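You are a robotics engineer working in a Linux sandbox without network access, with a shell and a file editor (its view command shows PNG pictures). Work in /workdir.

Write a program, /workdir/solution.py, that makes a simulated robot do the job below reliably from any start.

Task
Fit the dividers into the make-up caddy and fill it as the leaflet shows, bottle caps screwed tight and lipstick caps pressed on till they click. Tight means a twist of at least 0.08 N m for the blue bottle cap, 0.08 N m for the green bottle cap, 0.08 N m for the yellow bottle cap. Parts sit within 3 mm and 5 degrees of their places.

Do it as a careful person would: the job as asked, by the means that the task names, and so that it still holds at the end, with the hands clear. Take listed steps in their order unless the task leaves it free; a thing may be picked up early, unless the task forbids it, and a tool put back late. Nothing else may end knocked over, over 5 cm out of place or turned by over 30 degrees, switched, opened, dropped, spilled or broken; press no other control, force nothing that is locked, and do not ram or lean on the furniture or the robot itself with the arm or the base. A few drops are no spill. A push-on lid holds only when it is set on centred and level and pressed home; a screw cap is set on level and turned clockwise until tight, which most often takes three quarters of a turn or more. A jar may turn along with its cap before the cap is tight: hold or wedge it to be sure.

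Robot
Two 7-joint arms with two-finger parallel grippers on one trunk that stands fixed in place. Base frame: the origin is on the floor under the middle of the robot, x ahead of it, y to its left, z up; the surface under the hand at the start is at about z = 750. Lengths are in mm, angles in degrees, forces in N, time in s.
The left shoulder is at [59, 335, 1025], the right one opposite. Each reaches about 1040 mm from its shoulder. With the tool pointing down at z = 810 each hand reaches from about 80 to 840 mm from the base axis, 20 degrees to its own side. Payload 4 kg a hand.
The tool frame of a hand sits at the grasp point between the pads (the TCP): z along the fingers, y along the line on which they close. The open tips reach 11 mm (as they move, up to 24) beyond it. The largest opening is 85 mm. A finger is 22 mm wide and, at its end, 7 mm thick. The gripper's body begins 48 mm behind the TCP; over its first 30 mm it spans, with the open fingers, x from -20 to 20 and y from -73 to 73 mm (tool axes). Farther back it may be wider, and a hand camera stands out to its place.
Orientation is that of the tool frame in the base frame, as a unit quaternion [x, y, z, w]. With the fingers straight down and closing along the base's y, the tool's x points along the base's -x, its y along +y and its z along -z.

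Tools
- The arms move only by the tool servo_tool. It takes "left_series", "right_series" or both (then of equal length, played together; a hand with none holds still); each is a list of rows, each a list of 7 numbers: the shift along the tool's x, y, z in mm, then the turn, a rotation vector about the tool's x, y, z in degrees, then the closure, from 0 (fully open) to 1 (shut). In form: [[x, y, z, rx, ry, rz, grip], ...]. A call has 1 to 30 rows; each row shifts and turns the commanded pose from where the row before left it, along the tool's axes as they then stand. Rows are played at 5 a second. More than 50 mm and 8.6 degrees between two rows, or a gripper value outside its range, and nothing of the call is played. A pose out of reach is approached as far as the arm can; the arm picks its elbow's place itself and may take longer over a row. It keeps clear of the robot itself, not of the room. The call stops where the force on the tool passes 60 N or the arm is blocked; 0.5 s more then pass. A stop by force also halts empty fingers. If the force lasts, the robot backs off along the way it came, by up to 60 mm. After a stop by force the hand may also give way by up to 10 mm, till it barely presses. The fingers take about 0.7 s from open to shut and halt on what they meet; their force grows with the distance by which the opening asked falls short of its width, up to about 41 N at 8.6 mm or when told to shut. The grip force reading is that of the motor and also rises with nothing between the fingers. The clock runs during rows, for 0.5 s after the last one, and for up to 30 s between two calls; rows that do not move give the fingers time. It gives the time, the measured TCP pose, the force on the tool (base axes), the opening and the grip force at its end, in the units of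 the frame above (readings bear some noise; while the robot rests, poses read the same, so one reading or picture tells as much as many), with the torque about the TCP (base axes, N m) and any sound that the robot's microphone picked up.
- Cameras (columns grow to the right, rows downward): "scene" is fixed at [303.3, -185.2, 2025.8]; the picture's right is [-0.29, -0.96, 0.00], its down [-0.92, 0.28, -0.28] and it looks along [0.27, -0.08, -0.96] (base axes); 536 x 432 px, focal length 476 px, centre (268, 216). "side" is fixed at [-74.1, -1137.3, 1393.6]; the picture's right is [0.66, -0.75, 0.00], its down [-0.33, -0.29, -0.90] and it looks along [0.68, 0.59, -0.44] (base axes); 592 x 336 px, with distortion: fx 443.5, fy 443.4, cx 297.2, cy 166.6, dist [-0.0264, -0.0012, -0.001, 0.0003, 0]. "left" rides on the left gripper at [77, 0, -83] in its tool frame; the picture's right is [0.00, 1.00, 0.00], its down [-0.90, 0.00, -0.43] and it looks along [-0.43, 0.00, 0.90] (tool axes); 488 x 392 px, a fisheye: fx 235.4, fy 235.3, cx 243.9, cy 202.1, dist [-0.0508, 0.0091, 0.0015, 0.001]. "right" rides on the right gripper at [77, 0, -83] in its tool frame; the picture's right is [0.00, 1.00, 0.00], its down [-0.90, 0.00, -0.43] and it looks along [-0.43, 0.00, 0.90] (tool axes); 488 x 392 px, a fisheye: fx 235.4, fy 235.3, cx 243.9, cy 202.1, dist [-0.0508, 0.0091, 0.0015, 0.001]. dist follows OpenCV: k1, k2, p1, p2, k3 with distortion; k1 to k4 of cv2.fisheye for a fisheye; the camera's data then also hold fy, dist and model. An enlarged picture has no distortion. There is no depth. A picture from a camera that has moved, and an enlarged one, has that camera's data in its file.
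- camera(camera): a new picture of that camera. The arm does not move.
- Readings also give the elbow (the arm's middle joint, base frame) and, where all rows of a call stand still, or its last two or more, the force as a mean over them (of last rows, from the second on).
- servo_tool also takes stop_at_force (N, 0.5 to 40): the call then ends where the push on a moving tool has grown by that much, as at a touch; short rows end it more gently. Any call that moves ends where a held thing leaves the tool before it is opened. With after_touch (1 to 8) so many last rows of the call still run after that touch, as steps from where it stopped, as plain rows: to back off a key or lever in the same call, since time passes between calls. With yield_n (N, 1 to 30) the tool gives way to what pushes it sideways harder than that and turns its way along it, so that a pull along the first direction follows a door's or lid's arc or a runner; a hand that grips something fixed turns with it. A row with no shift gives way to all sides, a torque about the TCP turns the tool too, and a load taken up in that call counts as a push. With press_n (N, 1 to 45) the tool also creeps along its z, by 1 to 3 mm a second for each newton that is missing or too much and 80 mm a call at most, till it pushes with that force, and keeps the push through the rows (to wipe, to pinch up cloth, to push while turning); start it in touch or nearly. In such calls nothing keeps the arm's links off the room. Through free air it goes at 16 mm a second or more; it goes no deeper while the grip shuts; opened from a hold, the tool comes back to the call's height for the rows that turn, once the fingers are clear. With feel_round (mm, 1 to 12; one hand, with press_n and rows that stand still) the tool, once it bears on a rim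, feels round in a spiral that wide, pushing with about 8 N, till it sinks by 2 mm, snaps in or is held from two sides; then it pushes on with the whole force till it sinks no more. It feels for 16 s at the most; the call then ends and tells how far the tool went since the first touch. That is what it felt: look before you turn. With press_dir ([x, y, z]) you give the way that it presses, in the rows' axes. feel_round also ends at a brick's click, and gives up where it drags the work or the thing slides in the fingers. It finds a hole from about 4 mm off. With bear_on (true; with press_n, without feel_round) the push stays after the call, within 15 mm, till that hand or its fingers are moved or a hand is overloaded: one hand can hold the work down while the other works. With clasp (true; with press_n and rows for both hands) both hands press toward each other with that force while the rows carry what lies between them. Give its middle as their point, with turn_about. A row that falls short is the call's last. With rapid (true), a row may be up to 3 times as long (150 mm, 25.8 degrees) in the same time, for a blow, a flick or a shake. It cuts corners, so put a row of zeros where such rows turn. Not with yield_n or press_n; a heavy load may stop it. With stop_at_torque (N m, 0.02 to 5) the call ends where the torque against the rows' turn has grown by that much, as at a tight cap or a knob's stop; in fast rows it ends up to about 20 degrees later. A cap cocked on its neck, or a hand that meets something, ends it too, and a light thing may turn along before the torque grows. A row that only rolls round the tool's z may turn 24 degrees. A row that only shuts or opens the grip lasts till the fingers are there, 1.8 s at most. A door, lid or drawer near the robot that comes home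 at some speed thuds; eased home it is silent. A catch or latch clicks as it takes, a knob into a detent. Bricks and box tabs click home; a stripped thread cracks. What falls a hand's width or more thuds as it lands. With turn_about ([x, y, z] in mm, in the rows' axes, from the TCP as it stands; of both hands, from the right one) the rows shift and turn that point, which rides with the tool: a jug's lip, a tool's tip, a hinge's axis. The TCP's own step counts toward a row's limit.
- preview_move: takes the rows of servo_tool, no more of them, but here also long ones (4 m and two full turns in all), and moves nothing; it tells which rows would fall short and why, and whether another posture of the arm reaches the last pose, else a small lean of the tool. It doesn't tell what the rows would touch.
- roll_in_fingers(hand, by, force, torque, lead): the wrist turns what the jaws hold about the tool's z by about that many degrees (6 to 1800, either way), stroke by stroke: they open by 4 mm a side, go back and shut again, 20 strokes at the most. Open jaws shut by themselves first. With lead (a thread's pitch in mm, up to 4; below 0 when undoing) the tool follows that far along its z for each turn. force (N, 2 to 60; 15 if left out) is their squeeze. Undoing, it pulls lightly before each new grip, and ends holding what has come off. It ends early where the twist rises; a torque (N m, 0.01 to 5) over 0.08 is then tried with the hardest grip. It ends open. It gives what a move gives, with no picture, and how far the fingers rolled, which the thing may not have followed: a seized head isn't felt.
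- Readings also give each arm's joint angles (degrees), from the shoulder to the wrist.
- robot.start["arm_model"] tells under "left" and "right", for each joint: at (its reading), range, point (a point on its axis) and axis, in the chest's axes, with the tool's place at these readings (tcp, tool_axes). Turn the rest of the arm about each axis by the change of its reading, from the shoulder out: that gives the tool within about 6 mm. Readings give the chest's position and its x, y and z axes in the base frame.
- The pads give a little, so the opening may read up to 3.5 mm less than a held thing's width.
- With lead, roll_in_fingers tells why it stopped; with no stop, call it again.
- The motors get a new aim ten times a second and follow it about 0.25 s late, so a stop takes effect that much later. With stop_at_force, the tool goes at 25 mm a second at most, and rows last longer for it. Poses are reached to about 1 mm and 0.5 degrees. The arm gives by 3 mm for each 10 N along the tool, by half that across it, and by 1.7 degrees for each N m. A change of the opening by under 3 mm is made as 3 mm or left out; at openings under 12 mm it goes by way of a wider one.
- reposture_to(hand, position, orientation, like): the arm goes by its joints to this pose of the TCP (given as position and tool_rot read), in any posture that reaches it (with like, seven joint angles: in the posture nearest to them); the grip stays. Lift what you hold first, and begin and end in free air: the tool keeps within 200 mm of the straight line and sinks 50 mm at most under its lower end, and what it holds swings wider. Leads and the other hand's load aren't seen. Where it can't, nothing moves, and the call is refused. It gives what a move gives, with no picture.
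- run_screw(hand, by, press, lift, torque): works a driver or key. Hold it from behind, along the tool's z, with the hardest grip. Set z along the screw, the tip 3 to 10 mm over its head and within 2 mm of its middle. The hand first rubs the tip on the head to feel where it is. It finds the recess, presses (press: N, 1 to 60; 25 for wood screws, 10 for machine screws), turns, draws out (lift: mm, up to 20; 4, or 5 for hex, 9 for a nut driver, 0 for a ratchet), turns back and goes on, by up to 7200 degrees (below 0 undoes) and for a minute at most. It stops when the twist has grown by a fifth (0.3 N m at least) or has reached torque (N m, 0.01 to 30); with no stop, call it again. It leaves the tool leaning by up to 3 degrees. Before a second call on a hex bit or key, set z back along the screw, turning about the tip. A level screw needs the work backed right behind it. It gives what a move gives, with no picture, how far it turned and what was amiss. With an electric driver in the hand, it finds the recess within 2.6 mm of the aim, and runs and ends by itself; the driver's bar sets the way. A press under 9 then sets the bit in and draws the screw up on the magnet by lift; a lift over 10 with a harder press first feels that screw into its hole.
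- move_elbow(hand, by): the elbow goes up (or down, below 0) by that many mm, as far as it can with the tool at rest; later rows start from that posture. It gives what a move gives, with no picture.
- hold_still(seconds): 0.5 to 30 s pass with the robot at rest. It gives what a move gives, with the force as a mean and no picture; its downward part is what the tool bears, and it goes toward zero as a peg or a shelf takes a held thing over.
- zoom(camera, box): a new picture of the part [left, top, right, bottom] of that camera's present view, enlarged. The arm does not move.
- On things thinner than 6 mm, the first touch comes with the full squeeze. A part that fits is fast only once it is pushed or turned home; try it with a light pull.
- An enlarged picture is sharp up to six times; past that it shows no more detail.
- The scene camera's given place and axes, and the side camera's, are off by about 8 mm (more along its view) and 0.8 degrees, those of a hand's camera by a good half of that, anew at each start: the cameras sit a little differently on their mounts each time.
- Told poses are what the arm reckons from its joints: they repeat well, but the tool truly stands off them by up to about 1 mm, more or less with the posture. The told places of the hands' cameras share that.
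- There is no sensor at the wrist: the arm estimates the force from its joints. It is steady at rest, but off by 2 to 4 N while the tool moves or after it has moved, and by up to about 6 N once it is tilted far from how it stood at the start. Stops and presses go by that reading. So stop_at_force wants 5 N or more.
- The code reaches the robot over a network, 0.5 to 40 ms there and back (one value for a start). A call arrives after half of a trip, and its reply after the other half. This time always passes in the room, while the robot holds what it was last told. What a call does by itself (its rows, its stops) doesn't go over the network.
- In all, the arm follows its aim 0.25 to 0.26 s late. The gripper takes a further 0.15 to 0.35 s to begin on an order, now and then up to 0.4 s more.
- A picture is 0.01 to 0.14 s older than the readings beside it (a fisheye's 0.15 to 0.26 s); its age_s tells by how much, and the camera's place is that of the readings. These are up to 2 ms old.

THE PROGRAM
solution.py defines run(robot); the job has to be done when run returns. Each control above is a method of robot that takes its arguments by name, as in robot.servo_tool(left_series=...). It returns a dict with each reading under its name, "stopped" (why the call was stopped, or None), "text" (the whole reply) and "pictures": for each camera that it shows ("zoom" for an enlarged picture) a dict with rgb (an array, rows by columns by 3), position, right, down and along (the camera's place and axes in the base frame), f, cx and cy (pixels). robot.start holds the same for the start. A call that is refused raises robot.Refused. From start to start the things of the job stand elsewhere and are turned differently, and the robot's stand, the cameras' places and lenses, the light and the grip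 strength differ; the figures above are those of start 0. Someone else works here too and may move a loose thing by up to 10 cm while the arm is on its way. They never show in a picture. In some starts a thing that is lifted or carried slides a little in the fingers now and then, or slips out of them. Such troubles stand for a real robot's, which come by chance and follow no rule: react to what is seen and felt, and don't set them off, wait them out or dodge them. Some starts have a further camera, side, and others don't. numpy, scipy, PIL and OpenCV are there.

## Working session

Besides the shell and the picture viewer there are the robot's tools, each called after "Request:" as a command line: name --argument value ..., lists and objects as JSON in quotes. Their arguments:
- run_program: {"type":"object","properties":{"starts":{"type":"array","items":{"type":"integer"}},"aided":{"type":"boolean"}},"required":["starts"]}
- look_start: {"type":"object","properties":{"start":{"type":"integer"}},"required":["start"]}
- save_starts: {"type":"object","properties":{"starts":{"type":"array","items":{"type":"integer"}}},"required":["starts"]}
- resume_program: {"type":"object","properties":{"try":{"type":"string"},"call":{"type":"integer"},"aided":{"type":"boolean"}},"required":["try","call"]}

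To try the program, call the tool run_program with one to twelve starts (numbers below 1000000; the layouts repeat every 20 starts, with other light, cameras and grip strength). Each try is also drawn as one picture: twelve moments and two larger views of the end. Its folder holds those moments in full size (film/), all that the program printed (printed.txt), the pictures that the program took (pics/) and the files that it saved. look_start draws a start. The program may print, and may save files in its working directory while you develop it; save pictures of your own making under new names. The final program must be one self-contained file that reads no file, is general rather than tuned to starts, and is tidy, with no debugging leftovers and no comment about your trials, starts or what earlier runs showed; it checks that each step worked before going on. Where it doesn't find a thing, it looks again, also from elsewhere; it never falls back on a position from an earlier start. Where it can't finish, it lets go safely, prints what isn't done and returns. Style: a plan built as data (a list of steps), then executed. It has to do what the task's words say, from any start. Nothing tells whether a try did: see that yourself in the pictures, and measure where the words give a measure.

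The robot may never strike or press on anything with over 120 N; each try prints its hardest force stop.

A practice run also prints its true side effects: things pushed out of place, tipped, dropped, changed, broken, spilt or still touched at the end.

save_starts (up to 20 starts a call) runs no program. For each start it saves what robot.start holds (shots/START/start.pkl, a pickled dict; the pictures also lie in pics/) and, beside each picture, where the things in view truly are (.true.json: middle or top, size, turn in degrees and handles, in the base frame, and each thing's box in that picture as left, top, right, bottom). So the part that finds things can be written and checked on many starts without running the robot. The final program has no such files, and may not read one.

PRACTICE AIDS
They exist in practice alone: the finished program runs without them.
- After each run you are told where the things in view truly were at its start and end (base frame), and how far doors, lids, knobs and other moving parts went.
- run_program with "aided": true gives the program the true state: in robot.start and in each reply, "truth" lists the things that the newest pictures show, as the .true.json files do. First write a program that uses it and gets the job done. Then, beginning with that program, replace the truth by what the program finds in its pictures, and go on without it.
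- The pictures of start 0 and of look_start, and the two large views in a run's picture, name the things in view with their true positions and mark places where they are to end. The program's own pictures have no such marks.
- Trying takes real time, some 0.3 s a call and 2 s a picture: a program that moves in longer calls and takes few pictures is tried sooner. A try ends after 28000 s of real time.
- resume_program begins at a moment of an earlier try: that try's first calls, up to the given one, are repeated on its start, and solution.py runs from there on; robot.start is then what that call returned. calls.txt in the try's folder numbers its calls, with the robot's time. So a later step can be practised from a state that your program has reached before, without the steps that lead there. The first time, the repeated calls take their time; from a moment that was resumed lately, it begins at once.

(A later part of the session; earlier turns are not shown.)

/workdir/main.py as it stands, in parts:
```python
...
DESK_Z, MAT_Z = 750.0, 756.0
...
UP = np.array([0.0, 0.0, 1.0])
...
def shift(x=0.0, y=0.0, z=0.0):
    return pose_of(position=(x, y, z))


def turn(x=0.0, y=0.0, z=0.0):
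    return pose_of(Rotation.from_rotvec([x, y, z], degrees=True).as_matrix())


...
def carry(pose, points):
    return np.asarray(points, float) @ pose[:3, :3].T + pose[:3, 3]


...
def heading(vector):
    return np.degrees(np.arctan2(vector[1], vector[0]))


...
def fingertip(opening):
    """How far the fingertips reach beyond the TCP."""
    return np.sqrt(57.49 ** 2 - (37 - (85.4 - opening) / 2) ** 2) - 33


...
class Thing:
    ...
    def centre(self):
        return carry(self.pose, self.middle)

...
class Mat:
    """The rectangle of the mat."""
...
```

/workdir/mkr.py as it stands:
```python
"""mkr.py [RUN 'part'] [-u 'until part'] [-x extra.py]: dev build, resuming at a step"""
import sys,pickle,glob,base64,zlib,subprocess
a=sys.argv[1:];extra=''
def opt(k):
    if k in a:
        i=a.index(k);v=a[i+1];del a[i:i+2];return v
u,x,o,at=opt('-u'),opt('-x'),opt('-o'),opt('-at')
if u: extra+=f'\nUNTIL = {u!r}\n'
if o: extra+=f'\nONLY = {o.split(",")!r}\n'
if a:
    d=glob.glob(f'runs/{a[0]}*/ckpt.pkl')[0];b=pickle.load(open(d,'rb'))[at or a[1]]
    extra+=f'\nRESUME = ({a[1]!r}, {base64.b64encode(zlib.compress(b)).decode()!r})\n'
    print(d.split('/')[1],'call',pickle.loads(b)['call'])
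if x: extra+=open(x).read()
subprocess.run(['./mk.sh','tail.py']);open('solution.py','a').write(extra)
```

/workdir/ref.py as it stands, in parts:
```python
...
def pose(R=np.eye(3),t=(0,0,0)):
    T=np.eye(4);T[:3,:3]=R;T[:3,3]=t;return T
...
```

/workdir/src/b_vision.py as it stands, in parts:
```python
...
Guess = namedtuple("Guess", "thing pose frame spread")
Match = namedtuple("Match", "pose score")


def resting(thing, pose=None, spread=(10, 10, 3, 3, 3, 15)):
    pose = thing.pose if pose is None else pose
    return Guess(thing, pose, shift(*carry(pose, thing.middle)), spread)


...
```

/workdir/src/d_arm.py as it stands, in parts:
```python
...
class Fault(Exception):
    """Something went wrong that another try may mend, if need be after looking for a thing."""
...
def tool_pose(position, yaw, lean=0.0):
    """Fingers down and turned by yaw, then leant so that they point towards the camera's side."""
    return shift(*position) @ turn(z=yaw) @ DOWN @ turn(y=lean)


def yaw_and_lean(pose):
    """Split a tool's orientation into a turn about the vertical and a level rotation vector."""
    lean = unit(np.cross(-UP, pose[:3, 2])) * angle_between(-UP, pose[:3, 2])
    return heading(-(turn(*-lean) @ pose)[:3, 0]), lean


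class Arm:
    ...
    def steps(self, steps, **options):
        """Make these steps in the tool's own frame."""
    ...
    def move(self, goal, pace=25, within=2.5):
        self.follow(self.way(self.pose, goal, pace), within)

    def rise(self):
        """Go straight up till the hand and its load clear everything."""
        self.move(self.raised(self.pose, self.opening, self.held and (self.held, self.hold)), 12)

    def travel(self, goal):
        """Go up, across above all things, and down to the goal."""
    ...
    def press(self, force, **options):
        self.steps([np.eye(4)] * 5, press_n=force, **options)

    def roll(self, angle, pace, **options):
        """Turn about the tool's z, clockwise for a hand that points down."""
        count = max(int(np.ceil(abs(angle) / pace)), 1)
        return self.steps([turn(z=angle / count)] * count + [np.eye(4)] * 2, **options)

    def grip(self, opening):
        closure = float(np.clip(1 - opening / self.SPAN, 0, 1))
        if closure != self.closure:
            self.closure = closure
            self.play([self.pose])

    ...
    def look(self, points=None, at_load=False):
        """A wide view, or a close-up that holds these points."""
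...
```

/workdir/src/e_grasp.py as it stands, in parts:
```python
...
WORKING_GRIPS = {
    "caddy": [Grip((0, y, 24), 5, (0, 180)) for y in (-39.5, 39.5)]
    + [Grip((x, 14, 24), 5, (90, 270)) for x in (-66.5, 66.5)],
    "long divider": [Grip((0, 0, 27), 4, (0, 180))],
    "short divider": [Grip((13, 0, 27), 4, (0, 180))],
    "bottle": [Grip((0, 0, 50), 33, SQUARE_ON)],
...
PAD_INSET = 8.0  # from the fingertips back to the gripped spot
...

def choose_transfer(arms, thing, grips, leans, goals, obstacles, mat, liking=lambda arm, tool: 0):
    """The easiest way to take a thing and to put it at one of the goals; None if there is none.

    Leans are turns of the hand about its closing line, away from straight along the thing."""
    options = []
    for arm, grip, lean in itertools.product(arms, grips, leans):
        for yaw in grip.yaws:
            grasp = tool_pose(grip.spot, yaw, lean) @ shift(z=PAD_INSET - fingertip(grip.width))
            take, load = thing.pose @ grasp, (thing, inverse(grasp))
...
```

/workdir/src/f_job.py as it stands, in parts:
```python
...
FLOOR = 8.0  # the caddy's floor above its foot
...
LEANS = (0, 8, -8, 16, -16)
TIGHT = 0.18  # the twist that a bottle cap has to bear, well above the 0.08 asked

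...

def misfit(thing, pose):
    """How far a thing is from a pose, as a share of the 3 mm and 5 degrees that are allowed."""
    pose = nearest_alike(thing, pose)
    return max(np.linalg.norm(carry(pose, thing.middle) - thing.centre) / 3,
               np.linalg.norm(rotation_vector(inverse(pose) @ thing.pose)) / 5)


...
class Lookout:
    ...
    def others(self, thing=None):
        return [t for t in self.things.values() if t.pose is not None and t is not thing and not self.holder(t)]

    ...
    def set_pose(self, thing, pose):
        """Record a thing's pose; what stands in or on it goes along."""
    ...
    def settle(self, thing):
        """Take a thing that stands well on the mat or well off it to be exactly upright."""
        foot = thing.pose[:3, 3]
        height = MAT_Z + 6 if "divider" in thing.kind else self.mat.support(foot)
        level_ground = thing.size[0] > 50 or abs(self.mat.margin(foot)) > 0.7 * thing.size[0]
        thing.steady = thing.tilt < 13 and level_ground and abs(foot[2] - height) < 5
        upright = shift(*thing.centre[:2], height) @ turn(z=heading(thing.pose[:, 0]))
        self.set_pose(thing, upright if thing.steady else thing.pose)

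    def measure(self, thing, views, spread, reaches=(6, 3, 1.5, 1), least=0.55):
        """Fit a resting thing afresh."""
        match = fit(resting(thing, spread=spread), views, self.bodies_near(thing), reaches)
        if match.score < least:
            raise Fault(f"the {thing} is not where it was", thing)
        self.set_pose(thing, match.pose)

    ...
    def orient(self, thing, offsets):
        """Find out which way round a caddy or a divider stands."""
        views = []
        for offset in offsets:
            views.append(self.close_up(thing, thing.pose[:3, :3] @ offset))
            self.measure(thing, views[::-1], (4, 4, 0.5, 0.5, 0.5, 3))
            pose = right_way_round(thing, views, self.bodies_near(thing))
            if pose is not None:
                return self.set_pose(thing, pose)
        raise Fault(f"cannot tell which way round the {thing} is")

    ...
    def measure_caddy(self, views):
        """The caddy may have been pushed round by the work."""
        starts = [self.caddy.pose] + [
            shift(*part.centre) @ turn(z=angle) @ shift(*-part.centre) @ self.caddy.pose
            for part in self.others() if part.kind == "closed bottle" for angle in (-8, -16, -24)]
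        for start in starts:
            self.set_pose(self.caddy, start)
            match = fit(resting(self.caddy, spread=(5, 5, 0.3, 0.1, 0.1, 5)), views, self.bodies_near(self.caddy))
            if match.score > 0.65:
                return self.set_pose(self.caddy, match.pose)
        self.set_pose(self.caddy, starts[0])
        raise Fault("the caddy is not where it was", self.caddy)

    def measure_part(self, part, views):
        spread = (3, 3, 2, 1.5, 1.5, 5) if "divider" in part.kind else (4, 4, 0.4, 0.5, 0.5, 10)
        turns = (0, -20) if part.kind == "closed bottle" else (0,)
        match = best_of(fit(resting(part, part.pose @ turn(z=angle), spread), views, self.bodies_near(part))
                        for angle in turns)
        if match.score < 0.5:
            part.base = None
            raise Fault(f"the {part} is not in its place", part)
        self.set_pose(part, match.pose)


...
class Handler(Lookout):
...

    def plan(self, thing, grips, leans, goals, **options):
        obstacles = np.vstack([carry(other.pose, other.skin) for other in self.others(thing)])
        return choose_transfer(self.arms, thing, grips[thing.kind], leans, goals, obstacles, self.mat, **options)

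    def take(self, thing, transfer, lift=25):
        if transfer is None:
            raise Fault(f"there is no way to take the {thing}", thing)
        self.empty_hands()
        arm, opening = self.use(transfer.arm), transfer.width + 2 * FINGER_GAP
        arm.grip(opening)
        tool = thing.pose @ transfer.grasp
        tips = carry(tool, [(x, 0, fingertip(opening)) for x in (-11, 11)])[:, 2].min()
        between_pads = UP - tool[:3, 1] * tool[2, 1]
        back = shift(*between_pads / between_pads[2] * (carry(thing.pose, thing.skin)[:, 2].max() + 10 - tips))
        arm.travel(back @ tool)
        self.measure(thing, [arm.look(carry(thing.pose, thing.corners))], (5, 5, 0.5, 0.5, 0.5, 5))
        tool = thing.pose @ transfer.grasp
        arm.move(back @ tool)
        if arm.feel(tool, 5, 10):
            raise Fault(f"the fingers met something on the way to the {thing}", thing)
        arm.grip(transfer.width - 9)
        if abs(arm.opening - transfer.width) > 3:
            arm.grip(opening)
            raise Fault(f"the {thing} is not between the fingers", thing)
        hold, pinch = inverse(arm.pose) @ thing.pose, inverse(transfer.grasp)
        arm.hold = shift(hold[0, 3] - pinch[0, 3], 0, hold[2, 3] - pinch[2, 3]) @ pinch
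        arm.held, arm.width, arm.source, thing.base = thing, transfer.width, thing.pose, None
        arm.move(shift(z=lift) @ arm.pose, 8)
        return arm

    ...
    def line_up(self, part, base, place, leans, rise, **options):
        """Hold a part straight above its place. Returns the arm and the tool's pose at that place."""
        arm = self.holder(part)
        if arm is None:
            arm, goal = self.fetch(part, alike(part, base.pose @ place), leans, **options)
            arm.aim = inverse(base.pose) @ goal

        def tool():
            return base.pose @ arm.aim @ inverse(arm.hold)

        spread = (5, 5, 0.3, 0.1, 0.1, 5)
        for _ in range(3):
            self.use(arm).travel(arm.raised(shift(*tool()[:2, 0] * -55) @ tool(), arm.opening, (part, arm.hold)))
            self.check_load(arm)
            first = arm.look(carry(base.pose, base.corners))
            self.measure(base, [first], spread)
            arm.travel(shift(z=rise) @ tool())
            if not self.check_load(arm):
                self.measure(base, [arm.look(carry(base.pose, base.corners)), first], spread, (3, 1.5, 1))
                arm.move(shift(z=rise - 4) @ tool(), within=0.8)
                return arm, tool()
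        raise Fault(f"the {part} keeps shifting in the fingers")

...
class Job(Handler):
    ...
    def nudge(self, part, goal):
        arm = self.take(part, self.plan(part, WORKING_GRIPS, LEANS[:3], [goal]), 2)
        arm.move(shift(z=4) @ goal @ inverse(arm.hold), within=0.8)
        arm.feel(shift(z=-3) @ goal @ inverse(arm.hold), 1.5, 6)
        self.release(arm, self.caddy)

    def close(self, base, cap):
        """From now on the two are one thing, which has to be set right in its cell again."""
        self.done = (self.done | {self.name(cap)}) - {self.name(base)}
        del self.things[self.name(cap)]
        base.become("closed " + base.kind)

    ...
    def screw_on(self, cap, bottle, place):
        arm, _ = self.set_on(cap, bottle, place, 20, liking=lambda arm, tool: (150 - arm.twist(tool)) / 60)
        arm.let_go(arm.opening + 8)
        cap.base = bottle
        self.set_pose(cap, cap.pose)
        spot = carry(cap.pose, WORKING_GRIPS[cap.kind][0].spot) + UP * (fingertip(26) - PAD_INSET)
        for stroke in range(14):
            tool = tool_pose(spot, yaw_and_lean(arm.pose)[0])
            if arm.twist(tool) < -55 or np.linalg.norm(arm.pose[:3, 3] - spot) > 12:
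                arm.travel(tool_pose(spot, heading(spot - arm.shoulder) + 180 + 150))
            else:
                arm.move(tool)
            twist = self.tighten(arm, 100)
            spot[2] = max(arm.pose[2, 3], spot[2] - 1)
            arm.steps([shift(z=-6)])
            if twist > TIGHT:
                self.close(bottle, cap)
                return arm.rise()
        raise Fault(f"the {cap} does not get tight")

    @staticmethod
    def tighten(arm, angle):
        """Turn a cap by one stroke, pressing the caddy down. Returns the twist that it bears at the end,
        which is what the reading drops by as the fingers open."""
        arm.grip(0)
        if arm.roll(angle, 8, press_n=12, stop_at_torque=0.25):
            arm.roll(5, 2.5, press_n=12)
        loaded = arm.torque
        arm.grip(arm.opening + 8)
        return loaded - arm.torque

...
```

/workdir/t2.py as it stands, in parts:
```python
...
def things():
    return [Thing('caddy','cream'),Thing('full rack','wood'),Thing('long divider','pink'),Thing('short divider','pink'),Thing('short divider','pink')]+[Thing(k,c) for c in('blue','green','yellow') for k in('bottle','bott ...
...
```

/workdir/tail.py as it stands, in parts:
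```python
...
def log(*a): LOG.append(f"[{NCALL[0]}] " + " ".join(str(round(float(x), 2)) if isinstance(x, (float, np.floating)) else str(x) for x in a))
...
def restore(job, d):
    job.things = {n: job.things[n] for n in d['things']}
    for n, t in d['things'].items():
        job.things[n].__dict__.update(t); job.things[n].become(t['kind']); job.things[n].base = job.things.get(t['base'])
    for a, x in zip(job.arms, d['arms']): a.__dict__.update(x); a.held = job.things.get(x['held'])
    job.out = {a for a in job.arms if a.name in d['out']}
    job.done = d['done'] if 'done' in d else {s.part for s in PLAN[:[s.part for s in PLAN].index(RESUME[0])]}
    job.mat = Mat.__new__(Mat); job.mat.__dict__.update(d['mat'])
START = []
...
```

View /workdir/v/m.png

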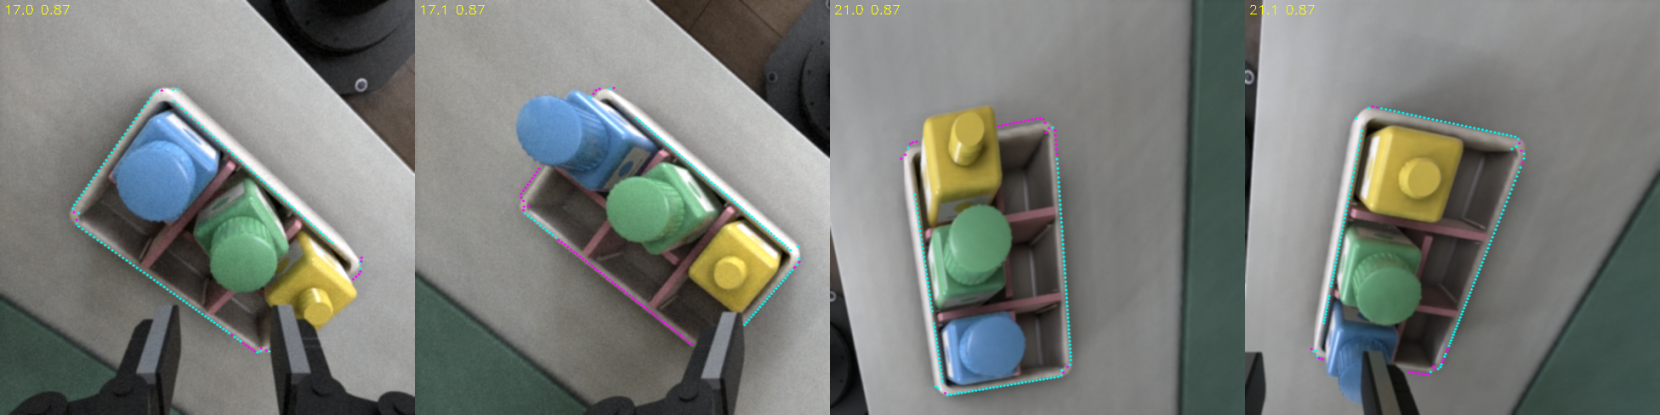

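```bash
cd /workdir && cat > ed.py <<'E'
"""tiny editing helper"""
class F:
    def __init__(s,p): s.p='/workdir/'+p; s.s=open(s.p).read()
    def rep(s,a,b):
        assert s.s.count(a)==1,(s.s.count(a),a); s.s=s.s.replace(a,b); return s
    def cut(s,a,b,new):
        i=s.s.index(a); j=s.s.index(b,i) if b else len(s.s); s.s=s.s[:i]+new+s.s[j:]; return s
    def __enter__(s): return s
    def __exit__(s,e,*a):
        if e is None: open(s.p,'w').write(s.s)
E
python3 - <<'E'
from ed import F
with F('src/d_arm.py') as f:
    f.rep("[turn(z=angle / count)] * count + [np.eye(4)] * 2","[turn(z=angle / count)] * count")
with F('src/f_job.py') as f:
    f.rep("TIGHT = 0.18  # the twist that a bottle cap has to bear, well above the 0.08 asked","TIGHT = 0.14  # the twist that a bottle cap has to bear twice running, well above the 0.08 asked")
    f.rep('''    def measure(self, thing, views, spread, reaches=(6, 3, 1.5, 1), least=0.55):
        """Fit a resting thing afresh."""
''','''    def measure(self, thing, views, spread=SLIDING, reaches=(6, 3, 1.5, 1), least=0.55):
        """Fit a resting thing afresh."""
''')
    f.rep("self.measure(thing, views[::-1], (4, 4, 0.5, 0.5, 0.5, 3))","self.measure(thing, views[::-1])")
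    f.rep("resting(self.caddy, spread=(5, 5, 0.3, 0.1, 0.1, 5))","resting(self.caddy)")
    f.rep('''        spread = (3, 3, 2, 1.5, 1.5, 5) if "divider" in part.kind else (4, 4, 0.4, 0.5, 0.5, 10)
''','''        spread = (3, 3, 2, 1.5, 1.5, 5) if "divider" in part.kind else SLIDING
        self.set_pose(part, upright(part, self.caddy.pose[2, 3] + FLOOR))
''')
    f.rep('''        upright = shift(*thing.centre[:2], height) @ turn(z=heading(thing.pose[:, 0]))
        self.set_pose(thing, upright if thing.steady else thing.pose)''','''        self.set_pose(thing, upright(thing, height) if thing.steady else thing.pose)''')
    f.rep('''def misfit(''','''def upright(thing, height):
    return shift(*thing.centre[:2], height) @ turn(z=heading(thing.pose[:, 0]))


def misfit(''')
    f.rep("[arm.look(carry(thing.pose, thing.corners))], (5, 5, 0.5, 0.5, 0.5, 5))","[arm.look(carry(thing.pose, thing.corners))])")
    f.rep("        spread = (5, 5, 0.3, 0.1, 0.1, 5)\n        for _ in","        for _ in")
    f.rep("self.measure(base, [first], spread)","self.measure(base, [first])")
    f.rep("first], spread, (3, 1.5, 1))","first], reaches=(3, 1.5, 1))")
    f.rep('''    def plan(self, thing, grips, leans, goals, **options):
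        obstacles = np.vstack([carry(other.pose, other.skin) for other in self.others(thing)])
        return choose_transfer(self.arms, thing, grips[thing.kind], leans, goals, obstacles, self.mat, **options)''','''    def plan(self, thing, grips, leans, goals, liking=lambda arm, tool: 0):
        obstacles = np.vstack([carry(other.pose, other.skin) for other in self.others(thing)])
        return choose_transfer(self.arms, thing, grips[thing.kind], leans, goals, obstacles, self.mat,
                               lambda arm, tool: liking(arm, tool) + 0.7 * (arm not in self.out))''')
    f.cut("        spot = carry(cap.pose, WORKING","    @staticmethod",'''        spot = carry(cap.pose, WORKING_GRIPS[cap.kind][0].spot) + UP * (fingertip(26) - PAD_INSET - 2)
        twists = [0]
        for _ in range(16):
            tool = tool_pose(spot, yaw_and_lean(arm.pose)[0])
            if arm.twist(tool) < (-55 if twists[-1] < TIGHT else -130):
                arm.travel(tool_pose(spot, heading(spot - arm.shoulder) + 180 + 150))
            else:
                arm.move(tool)
            twists.append(self.tighten(arm, min(100, 160 + arm.twist(arm.pose))))
            if min(twists[-2:]) > TIGHT:
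                self.close(bottle, cap)
                return arm.rise()
        raise Fault(f"the {cap} does not get tight")

''')
    f.rep('''            arm.roll(5, 2.5, press_n=12)
        loaded = arm.torque
        arm.grip(arm.opening + 8)
        return loaded - arm.torque''','''            arm.press(12)
            arm.roll(10, 5, press_n=12)
        loaded = arm.torque
        arm.grip(arm.opening + 8)
        twist = loaded - arm.torque
        arm.steps([shift(z=-6)])
        return twist''')
with F('src/b_vision.py') as f:
    f.rep("def resting(thing, pose=None, spread=(10, 10, 3, 3, 3, 15)):","def resting(thing, pose=None, spread=SLIDING):")
    f.rep('Match = namedtuple("Match", "pose score")\n','Match = namedtuple("Match", "pose score")\nSLIDING = (5, 5, 0.01, 0.01, 0.01, 8)\n')
with F('src/e_grasp.py') as f:
    f.rep(", liking=lambda arm, tool: 0):",", liking):")
with F('tail.py') as f:
    f.rep("    job.mat = Mat.__new__","    if job.things['caddy'].pose[2, 3] < 755: job.set_pose(job.caddy, upright(job.caddy, DESK_Z))\n    job.mat = Mat.__new__")
E
python3 mkr.py 016 'blue bottle cap' && python3 -c "import solution"
cat > sm.sh <<'E'
#!/bin/bash
# summary of runs
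for d in /workdir/runs/$1*; do echo "== $(basename $d)"; grep 'STEP\|FAULT\|twist\|Error\|nudge\|heard\|bring_near\|find_a\|examine' $d/log.txt | grep -v 'plan ->' | sed 's/.*heard: \([a-z]*\).*/<\1>/; s/\[[0-9]*\] twist /~/; s/ cpu [0-9]*//; s/\[[0-9]*\] nudge.*/nudge/; s/STEP //; s/ bottle/B/g; s/ lipstick/L/g; s/ divider/D/g' | cut -c1-150 | tr '\n' ' '; echo; done
E
chmod +x sm.sh
```

```text
016_start0 call 213
```

```bash
cd /workdir && ls && wc -l src/*.py && cat src/f_job.py
```

```text
base.py
cal.pkl
cal2.pkl
col.py
dev.py
dims.py
draw.py
ed.py
fing.py
lg.py
main.py
mk.sh
mkr.py
mont.py
pics
rect.py
ref.py
refit.py
runs
shots
show.py
sm.sh
solution.py
src
start0
t1.py
t2.py
t3.py
t4.py
t5.py
t6.py
tail.py
tr.py
v
x1.py
  248 src/a_geometry.py
  220 src/b_vision.py
  145 src/c_search.py
  203 src/d_arm.py
   78 src/e_grasp.py
  546 src/f_job.py
 1440 total


# ------------------------------------------------------------------ the plan

FLOOR = 8.0  # the caddy's floor above its foot
BOTTLES = {"blue": -44, "green": 0, "yellow": 44}  # places along the caddy
LIPSTICKS = {"red": -44, "orange": 0, "purple": 44}
THINGS = {"caddy": ("caddy", "cream"), "rack": ("rack", "wood"), "long divider": ("long divider", "pink"),
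          "first short divider": ("short divider", "pink"), "second short divider": ("short divider", "pink"),
          **{f"{c} {kind}": (kind, c) for c in BOTTLES for kind in ("bottle", "bottle cap")},
          **{f"{c} {kind}": (kind, c) for c in LIPSTICKS for kind in ("lipstick", "lipstick cap")}}

# What is done, with which part, to which other thing, and the part's place in that thing's frame.
Step = namedtuple("Step", "action part base place")
PLAN = [
    Step("set_out", "caddy", None, None),
    Step("slot_in", "long divider", "caddy", shift(0, -5, FLOOR)),
    Step("slot_in", "first short divider", "caddy", shift(-22, 0, FLOOR) @ turn(z=90)),
    Step("slot_in", "second short divider", "caddy", shift(22, 0, FLOOR) @ turn(z=90)),
    *[Step("stand_in", f"{c} bottle", "caddy", shift(x, 17, FLOOR)) for c, x in BOTTLES.items()],
    *[Step("screw_on", f"{c} bottle cap", f"{c} bottle", shift(z=66)) for c in BOTTLES],
    *[Step("stand_in", f"{c} lipstick", "caddy", shift(x, -22, FLOOR)) for c, x in LIPSTICKS.items()],
    *[Step("press_on", f"{c} lipstick cap", f"{c} lipstick", shift(z=42)) for c in LIPSTICKS],
    Step("look_over", "all parts", "caddy", None)]
TRIES = 6  # for each step

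WORK_X = 365.0  # the free strip of desk in front of the mat, where both arms reach straight down
LEANS = (0, 8, -8, 16, -16)
TIGHT = 0.14  # the twist that a bottle cap has to bear twice running, well above the 0.08 asked


def alike(thing, pose):
    """The poses in which a thing is as good as in this one."""
    turns = {"caddy": (0, 180), "long divider": (0, 180), "short divider": (0,),
             "bottle": SQUARE_ON, "closed bottle": SQUARE_ON}.get(thing.kind, ANY_WAY)
    return [pose @ turn(z=yaw) for yaw in turns]


def nearest_alike(thing, pose):
    """Of those poses, the one that is nearest to how the thing stands."""
    if "lipstick" in thing.kind:
        return pose @ turn(z=heading((inverse(pose) @ thing.pose)[:, 0]))
    return min(alike(thing, pose), key=lambda other: np.linalg.norm(rotation_vector(inverse(other) @ thing.pose)))


def upright(thing, height):
    return shift(*thing.centre[:2], height) @ turn(z=heading(thing.pose[:, 0]))


def misfit(thing, pose):
    """How far a thing is from a pose, as a share of the 3 mm and 5 degrees that are allowed."""
    pose = nearest_alike(thing, pose)
    return max(np.linalg.norm(carry(pose, thing.middle) - thing.centre) / 3,
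               np.linalg.norm(rotation_vector(inverse(pose) @ thing.pose)) / 5)


# ------------------------------------------------------------------ knowing where things are

class Lookout:
    """What is known of the things on the desk, and the ways of finding out."""

    def __init__(self, robot):
        self.arms = [Arm(robot, "left"), Arm(robot, "right")]
        self.things = {name: Thing(*what) for name, what in THINGS.items()}
        self.caddy = self.things["caddy"]
        self.mat, self.out, self.searches = None, set(self.arms), 0

    def use(self, arm):
        """Make room for this arm by parking the other."""
        for other in self.out - {arm}:
            other.travel(tool_pose((370, 340 * other.side, 930), 130 * other.side))
        self.out = {arm} - {None}
        return arm

    def holder(self, thing):
        return next((arm for arm in self.arms if arm.held is thing), None)

    def others(self, thing=None):
        return [t for t in self.things.values() if t.pose is not None and t is not thing and not self.holder(t)]

    def bodies_near(self, thing):
        return [t.body() for t in self.others(thing) if np.linalg.norm(t.centre - thing.centre) < 130]

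    def set_pose(self, thing, pose):
        """Record a thing's pose; what stands in or on it goes along."""
        thing.pose = pose
        if thing.base:
            thing.place = inverse(thing.base.pose) @ pose
        for other in self.things.values():
            if other.base is thing:
                self.set_pose(other, pose @ other.place)

    def calibrate_cameras(self):
        for arm in self.arms:
            self.use(arm).grip(Arm.SPAN)
            for x, y in ((350, 100), (330, 160), (370, 60)):
                arm.travel(tool_pose((x, y * arm.side, 830), 90 * arm.side, 33))
                match, arm.white = calibrate(arm.picture((124, 192, 364, 382)))
                arm.mount = match.pose
                if match.score > 0.8:
                    break
            else:
                raise Fault(f"the {arm.name} camera cannot be calibrated")

    def wide_view(self, arm, tool):
        self.use(arm).travel(tool)
        if not arm.held:
            arm.grip(Arm.SPAN)
        return arm.look()

    def survey(self, views):
        """Wide views of the whole mat, from in front and from above; from elsewhere each time."""
        aside = 40 * np.sin(2 * self.searches)
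        self.searches += 1
        views = views + [self.wide_view(arm, tool_pose((480, y * arm.side - 20 + aside, 960), 30 * arm.side, -20))
                         for arm in self.arms[::-1] for y in (230, 60)]
        mat = self.mat or Survey(views).mat
        if mat is None:
            raise Fault("the mat is not to be seen")
        views += [self.wide_view(arm, tool_pose((*carry(mat.pose, (-30, y * arm.side + aside, 0))[:2], 960), 180, 15))
                  for arm in self.arms for y in (80, 260)]
        return Survey(views, self.mat)

    def find(self, thing, survey, least):
        """Look for a thing in a survey; one that is not seen there keeps its pose."""
        known = [t for t in self.others(thing) if t.base is not thing]
        shapes = [thing] + [Thing("full rack", "wood")] * (thing.kind == "rack")
        likely = [] if thing.pose is None else [shift(z=min(MAT_Z + 2 - thing.lowest(thing.pose), 0)) @ thing.pose]
        match = best_of(survey.find(shape, known, likely) for shape in shapes)
        if match.score < least:
            return False
        earlier, thing.pose = thing.pose, match.pose
        if thing is self.caddy and earlier is not None and earlier[:3, 0] @ thing.pose[:3, 0] < 0:
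            thing.pose = thing.pose @ turn(z=180)
        self.settle(thing)
        return True

    def find_all(self, views=()):
        survey = self.survey(list(views))
        self.mat = survey.mat
        for thing in self.things.values():
            if not (thing.base or self.holder(thing) or self.find(thing, survey, 0.35) or thing is self.caddy):
                thing.pose = None

    def find_again(self, thing, everywhere):
        """Look for a thing round where it was last, and then, if need be, for all things."""
        views = []
        if thing.pose is not None:
            spot = np.r_[thing.centre[:2], MAT_Z]
            for angle in 50 * self.searches + np.array([60, 180, 300]):
                views.append(self.wide_view(*self.vantage(spot, spot + 70 * level(angle) + 200 * UP)))
            self.searches += 1
        if everywhere or not views or not self.find(thing, Survey(views, self.mat), 0.6):
            self.find_all(views)

    def settle(self, thing):
        """Take a thing that stands well on the mat or well off it to be exactly upright."""
        foot = thing.pose[:3, 3]
        height = MAT_Z + 6 if "divider" in thing.kind else self.mat.support(foot)
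        level_ground = thing.size[0] > 50 or abs(self.mat.margin(foot)) > 0.7 * thing.size[0]
        thing.steady = thing.tilt < 13 and level_ground and abs(foot[2] - height) < 5
        self.set_pose(thing, upright(thing, height) if thing.steady else thing.pose)

    def measure(self, thing, views, spread=SLIDING, reaches=(6, 3, 1.5, 1), least=0.55):
        """Fit a resting thing afresh."""
        match = fit(resting(thing, spread=spread), views, self.bodies_near(thing), reaches)
        if match.score < least:
            raise Fault(f"the {thing} is not where it was", thing)
        self.set_pose(thing, match.pose)

    def vantage(self, point, eye):
        """The arm and pose that best bring a camera to eye, looking at the point."""
        options = []
        for arm, yaw, lean in itertools.product(self.arms, range(0, 360, 20), range(-15, 50, 15)):
            tool = tool_pose((0, 0, 0), yaw, lean)
            tool = shift(*eye - carry(tool, CAMERA_MOUNT[:3, 3])) @ tool
            tool = arm.raised(tool, arm.opening, arm.held and (arm.held, arm.hold))
            for back in (0, 80, 160):
                nearer = shift(*back * unit((arm.shoulder - eye) * (1, 1, 0))) @ tool
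                aside = angle_between(carry(inverse(nearer @ CAMERA_MOUNT), point), np.array([0, -0.25, 1]))
                change = np.linalg.norm(rotation_vector(inverse(arm.pose) @ tool))
                cost = arm.strain(nearer) + (aside / 18) ** 2 + change / 60 + 2 * (arm not in self.out) + back / 10
                options.append((cost, arm, nearer))
        cost, arm, tool = min(options, key=lambda option: option[0])
        if cost == np.inf:
            raise Fault("no camera can be brought there")
        return arm, tool

    def close_up(self, thing, offset, *also):
        """A close-up of a thing, and maybe of others with it, from that offset."""
        arm, tool = self.vantage(thing.centre, thing.centre + offset)
        self.use(arm).travel(tool)
        return arm.look(np.vstack([carry(t.pose, t.corners) for t in (thing, *also)]))

    def examine(self, thing):
        """Measure a thing that may lie or lean, from two sides."""
        across = heading(thing.centre) + 90
        views = [self.close_up(thing, 70 * level(across + angle) + 160 * UP) for angle in (20, 160)]
        self.measure(thing, views, (6, 6, 4, 10, 10, 10))
        thing.steady = thing.tilt < 3

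    def orient(self, thing, offsets):
        """Find out which way round a caddy or a divider stands."""
        views = []
        for offset in offsets:
            views.append(self.close_up(thing, thing.pose[:3, :3] @ offset))
            self.measure(thing, views[::-1])
            pose = right_way_round(thing, views, self.bodies_near(thing))
            if pose is not None:
                return self.set_pose(thing, pose)
        raise Fault(f"cannot tell which way round the {thing} is")

    def inspect(self, *parts):
        """Measure the caddy and a part or a row of parts in it, from two sides."""
        middle = parts[len(parts) // 2]
        side = -1 if "lipstick" in middle.kind else 1
        views = [self.close_up(middle, self.caddy.pose[:3, :3] @ (x, 40 * side, 160), self.caddy, *parts)
                 for x in (-45, 45)]
        self.measure_caddy(views)
        for part in parts:
            self.measure_part(part, views)

    def measure_caddy(self, views):
        """The caddy may have been pushed round by the work."""
        starts = [self.caddy.pose] + [
            shift(*part.centre) @ turn(z=angle) @ shift(*-part.centre) @ self.caddy.pose
            for part in self.others() if part.kind == "closed bottle" for angle in (-8, -16, -24)]
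        for start in starts:
            self.set_pose(self.caddy, start)
            match = fit(resting(self.caddy), views, self.bodies_near(self.caddy))
            if match.score > 0.65:
                return self.set_pose(self.caddy, match.pose)
        self.set_pose(self.caddy, starts[0])
        raise Fault("the caddy is not where it was", self.caddy)

    def measure_part(self, part, views):
        spread = (3, 3, 2, 1.5, 1.5, 5) if "divider" in part.kind else SLIDING
        self.set_pose(part, upright(part, self.caddy.pose[2, 3] + FLOOR))
        turns = (0, -20) if part.kind == "closed bottle" else (0,)
        match = best_of(fit(resting(part, part.pose @ turn(z=angle), spread), views, self.bodies_near(part))
                        for angle in turns)
        if match.score < 0.5:
            part.base = None
            raise Fault(f"the {part} is not in its place", part)
        self.set_pose(part, match.pose)


# ------------------------------------------------------------------ taking and putting

class Handler(Lookout):
    """The ways of moving things."""

    def plan(self, thing, grips, leans, goals, liking=lambda arm, tool: 0):
        obstacles = np.vstack([carry(other.pose, other.skin) for other in self.others(thing)])
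        return choose_transfer(self.arms, thing, grips[thing.kind], leans, goals, obstacles, self.mat,
                               lambda arm, tool: liking(arm, tool) + 0.7 * (arm not in self.out))

    def take(self, thing, transfer, lift=25):
        if transfer is None:
            raise Fault(f"there is no way to take the {thing}", thing)
        self.empty_hands()
        arm, opening = self.use(transfer.arm), transfer.width + 2 * FINGER_GAP
        arm.grip(opening)
        tool = thing.pose @ transfer.grasp
        tips = carry(tool, [(x, 0, fingertip(opening)) for x in (-11, 11)])[:, 2].min()
        between_pads = UP - tool[:3, 1] * tool[2, 1]
        back = shift(*between_pads / between_pads[2] * (carry(thing.pose, thing.skin)[:, 2].max() + 10 - tips))
        arm.travel(back @ tool)
        self.measure(thing, [arm.look(carry(thing.pose, thing.corners))])
        tool = thing.pose @ transfer.grasp
        arm.move(back @ tool)
        if arm.feel(tool, 5, 10):
            raise Fault(f"the fingers met something on the way to the {thing}", thing)
        arm.grip(transfer.width - 9)
        if abs(arm.opening - transfer.width) > 3:
            arm.grip(opening)
            raise Fault(f"the {thing} is not between the fingers", thing)
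        hold, pinch = inverse(arm.pose) @ thing.pose, inverse(transfer.grasp)
        arm.hold = shift(hold[0, 3] - pinch[0, 3], 0, hold[2, 3] - pinch[2, 3]) @ pinch
        arm.held, arm.width, arm.source, thing.base = thing, transfer.width, thing.pose, None
        arm.move(shift(z=lift) @ arm.pose, 8)
        return arm

    def check_load(self, arm):
        """Measure how the load lies in the fingers. Returns whether it had shifted."""
        thing = arm.held
        view = arm.look(carry(thing.pose, np.vstack([thing.corners, thing.corners - 8 * UP])), at_load=True)
        arm.keep_hold()
        pads, expected = arm.pose @ shift(z=fingertip(arm.opening) - PAD_INSET), arm.pose @ arm.hold
        others = self.bodies_near(thing)
        match = fit(Guess(thing, expected, pads, (0.7, 0.3, 0.7, 0.4, 0.7, 0.4)), [view], others, (3, 1.5, 1, 0.7))
        if match.score < 0.85:
            slid = best_of(fit(Guess(thing, shift(z=-drop) @ pads @ turn(y=angle) @ inverse(pads) @ expected, pads,
                                     (3, 0.3, 3, 0.4, 5, 0.4)), [view], others, (5, 3, 1.5, 0.7))
                           for drop in (0, 6, 12) for angle in (0, -10, 10, -20, 20))
            match = slid if slid.score > match.score + 0.15 else match
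        if match.score < 0.4:
            raise Fault(f"the {thing} has shifted in the fingers")
        arm.hold, thing.pose = inverse(arm.pose) @ match.pose, match.pose
        return np.linalg.norm(carry(match.pose, thing.corners) - carry(expected, thing.corners), axis=1).max() > 2

    def release(self, arm, base=None):
        thing = arm.held
        arm.let_go(arm.opening + 2 * FINGER_GAP)
        thing.base = base
        self.set_pose(thing, thing.pose)
        arm.rise()

    def put_down(self, arm, goal):
        thing = arm.held
        arm.travel(shift(z=18) @ goal @ inverse(arm.hold))
        self.check_load(arm)
        arm.move(shift(z=6) @ goal @ inverse(arm.hold))
        arm.feel(shift(z=-4) @ goal @ inverse(arm.hold), 1.5, 6)
        self.release(arm)
        thing.pose = goal
        self.settle(thing)

    def empty_hands(self):
        """Put whatever is held back where it was taken from."""
        for arm in self.arms:
            if arm.held:
                self.put_down(self.use(arm), arm.source)

    def free_spots(self, thing):
        spots = [np.array([WORK_X, y, DESK_Z]) for y in (170, -170, 230, -230)]
        return [shift(*spot) for spot in spots if all(
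            other.distance(carry(inverse(other.pose), [spot + 10 * UP]))[0] > 50 for other in self.others(thing))][:2]

    def bring_near(self, thing):
        """Stand a thing on the free desk, from where it can be taken straight from above."""
        goals = [spot @ turn(z=yaw) for spot in self.free_spots(thing) for yaw in range(0, 360, 30)]
        transfer = self.plan(thing, MOVING_GRIPS, range(-70, 71, 10), goals,
                             liking=lambda arm, tool: 3 * (tool[1, 3] * arm.side < 0))
        self.put_down(self.take(thing, transfer), transfer.goal)

    def fetch(self, part, goals, leans, **options):
        """Have a part in a hand, held so that it can be put at one of the goals."""
        if part.pose is None:
            raise Fault(f"the {part} is not to be seen", part)
        if not part.steady:
            self.examine(part)
        transfer = self.plan(part, WORKING_GRIPS, leans, goals, **options)
        if transfer is None:
            self.bring_near(part)
            transfer = self.plan(part, WORKING_GRIPS, leans, goals, **options)
        return self.take(part, transfer), transfer.goal

    def line_up(self, part, base, place, leans, rise, **options):
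        """Hold a part straight above its place. Returns the arm and the tool's pose at that place."""
        arm = self.holder(part)
        if arm is None:
            arm, goal = self.fetch(part, alike(part, base.pose @ place), leans, **options)
            arm.aim = inverse(base.pose) @ goal

        def tool():
            return base.pose @ arm.aim @ inverse(arm.hold)

        for _ in range(3):
            self.use(arm).travel(arm.raised(shift(*tool()[:2, 0] * -55) @ tool(), arm.opening, (part, arm.hold)))
            self.check_load(arm)
            first = arm.look(carry(base.pose, base.corners))
            self.measure(base, [first])
            arm.travel(shift(z=rise) @ tool())
            if not self.check_load(arm):
                self.measure(base, [arm.look(carry(base.pose, base.corners)), first], reaches=(3, 1.5, 1))
                arm.move(shift(z=rise - 4) @ tool(), within=0.8)
                return arm, tool()
        raise Fault(f"the {part} keeps shifting in the fingers")

    def lower(self, arm, goal):
        """Lower the load till it touches. Returns how far above the goal it has stopped."""
        if not arm.feel(shift(z=6) @ goal, 3, 10):
            arm.feel(shift(z=-4) @ goal, 1.5, 7)
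        return arm.pose[2, 3] - goal[2, 3]


# ------------------------------------------------------------------ the steps

class Job(Handler):
    """The steps of the plan, each of which raises a Fault unless it has worked."""

    def __init__(self, robot):
        super().__init__(robot)
        self.done = set()  # the parts whose steps are done

    def name(self, thing):
        return next(name for name, other in self.things.items() if other is thing)

    def set_out(self, caddy, *_):
        """Bring the caddy to where both hands can work in it, and see which way round it is."""
        if caddy.pose is None:
            raise Fault("the caddy is not to be seen", caddy)
        goals = alike(caddy, shift(WORK_X, 0, DESK_Z) @ turn(z=90))
        if self.holder(caddy):
            self.put_down(self.holder(caddy), nearest_alike(caddy, goals[0]))
        elif not caddy.steady or misfit(caddy, goals[0]) > 5:
            transfer = self.plan(caddy, WORKING_GRIPS, LEANS + (24, -24), goals)
            self.put_down(self.take(caddy, transfer), transfer.goal)
        self.orient(caddy, [(20, 0, 170), (-40, 0, 170), (70, 0, 170)])

    def slot_in(self, divider, caddy, place):
        if divider.pose is None or self.holder(divider) or misfit(divider, caddy.pose @ place) > 1:
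            if divider.kind == "short divider" and divider.steady and not (self.holder(divider) or divider.base):
                side = -np.sign(divider.pose[1, 1])
                self.orient(divider, [(0, side * 110, 150), (20, side * 130, 140), (0, -side * 110, 150)])
            arm, goal = self.line_up(divider, caddy, place, LEANS, 44)
            if self.lower(arm, goal) > 2:
                arm.press(14, feel_round=3)
                if self.lower(arm, goal) > 10:
                    raise Fault(f"the {divider} does not go in")
            self.release(arm, caddy)
        divider.base, divider.place = caddy, inverse(caddy.pose) @ divider.pose
        self.inspect(divider)
        if misfit(divider, caddy.pose @ place) > 0.8:
            raise Fault(f"the {divider} is not home")

    def stand_in(self, part, caddy, place):
        if part.pose is None or self.holder(part) or part.tilt > 6 or misfit(part, caddy.pose @ place) > 6:
            arm, goal = self.line_up(part, caddy, place, LEANS[:3], 46)
            if self.lower(arm, goal) > 10:
                raise Fault(f"the {part} does not go in")
            self.release(arm, caddy)
        part.base, part.place = caddy, inverse(caddy.pose) @ part.pose
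        for allowed in (0.55, 0.6, 0.7, 0.8):
            self.inspect(part)
            if misfit(part, caddy.pose @ place) < allowed:
                return
            self.nudge(part, nearest_alike(part, caddy.pose @ place))
        raise Fault(f"the {part} does not stay in its place")

    def nudge(self, part, goal):
        arm = self.take(part, self.plan(part, WORKING_GRIPS, LEANS[:3], [goal]), 2)
        arm.move(shift(z=4) @ goal @ inverse(arm.hold), within=0.8)
        arm.feel(shift(z=-3) @ goal @ inverse(arm.hold), 1.5, 6)
        self.release(arm, self.caddy)

    def close(self, base, cap):
        """From now on the two are one thing, which has to be set right in its cell again."""
        self.done = (self.done | {self.name(cap)}) - {self.name(base)}
        del self.things[self.name(cap)]
        base.become("closed " + base.kind)

    def set_on(self, cap, base, place, rise, **options):
        """Have a cap in the hand and resting on its base. Returns the arm and the tool's pose at the place."""
        if cap.base:
            arm = self.take(cap, self.plan(cap, WORKING_GRIPS, [0], [cap.pose], **options), 0)
            return arm, shift(z=(base.pose @ place)[2, 3] - cap.pose[2, 3]) @ arm.pose
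        arm, goal = self.line_up(cap, base, place, [0], rise, **options)
        arm.clicked = False
        if self.lower(arm, goal) > 5:
            arm.press(10, feel_round=3)
        if arm.pose[2, 3] - goal[2, 3] > 5:
            raise Fault(f"the {cap} does not go on")
        return arm, goal

    def screw_on(self, cap, bottle, place):
        arm, _ = self.set_on(cap, bottle, place, 20, liking=lambda arm, tool: (150 - arm.twist(tool)) / 60)
        arm.let_go(arm.opening + 8)
        cap.base = bottle
        self.set_pose(cap, cap.pose)
        spot = carry(cap.pose, WORKING_GRIPS[cap.kind][0].spot) + UP * (fingertip(26) - PAD_INSET - 2)
        twists = [0]
        for _ in range(16):
            tool = tool_pose(spot, yaw_and_lean(arm.pose)[0])
            if arm.twist(tool) < (-55 if twists[-1] < TIGHT else -130):
                arm.travel(tool_pose(spot, heading(spot - arm.shoulder) + 180 + 150))
            else:
                arm.move(tool)
            twists.append(self.tighten(arm, min(100, 160 + arm.twist(arm.pose))))
            if min(twists[-2:]) > TIGHT:
                self.close(bottle, cap)
                return arm.rise()
        raise Fault(f"the {cap} does not get tight")

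    @staticmethod
    def tighten(arm, angle):
        """Turn a cap by one stroke, pressing the caddy down. Returns the twist that it bears at the end,
        which is what the reading drops by as the fingers open."""
        arm.grip(0)
        if arm.roll(angle, 8, press_n=12, stop_at_torque=0.25):
            arm.press(12)
            arm.roll(10, 5, press_n=12)
        loaded = arm.torque
        arm.grip(arm.opening + 8)
        twist = loaded - arm.torque
        arm.steps([shift(z=-6)])
        return twist

    def press_on(self, cap, lipstick, place):
        arm, _ = self.set_on(cap, lipstick, place, 40)
        for force in (12, 20, 28):
            if not arm.clicked:
                arm.press(force)
        if not arm.clicked:
            raise Fault(f"the {cap} does not click")
        arm.let_go(arm.opening + 2 * FINGER_GAP)
        self.close(lipstick, cap)
        arm.rise()

    def look_over(self, _, caddy, *__):
        """Make sure that the later work has left all bottles and lipsticks in their places."""
        steps = [step for step in PLAN if step.action == "stand_in"]
        for row in (steps[:3], steps[3:]):
            self.inspect(*(self.things[step.part] for step in row))
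        astray = {step.part for step in steps if misfit(self.things[step.part], caddy.pose @ step.place) > 0.8}
        if astray:
            self.done -= astray
            raise Fault("out of place: " + ", ".join(astray))

    def perform(self, step):
        getattr(self, step.action)(self.things.get(step.part), self.things.get(step.base), step.place)
        self.done.add(step.part)

    def recover(self, step, fault, failures):
        """Get the hands clear, and find what has gone missing."""
        for arm in self.out:
            arm.wait()
            arm.keep_hold()
            arm.rise()
        thing = fault.missing
        if thing is None:
            return
        if thing is not self.caddy:
            self.done.discard(self.name(thing))
        if thing.base and self.name(thing) != step.part:
            thing = self.caddy
        thing.base = None
        self.find_again(thing, everywhere=failures > 2)


def run(robot):
    job, failures = Job(robot), Counter()
    job.calibrate_cameras()
    job.find_all()
    while left := [step for step in PLAN if step.part not in job.done]:
        step = left[0]
        try:
            job.perform(step)
        except Fault as fault:
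            print(fault)
            failures[step.part] += 1
            if failures[step.part] >= TRIES:
                break
            job.recover(step, fault, failures[step.part])
    job.use(None)
```

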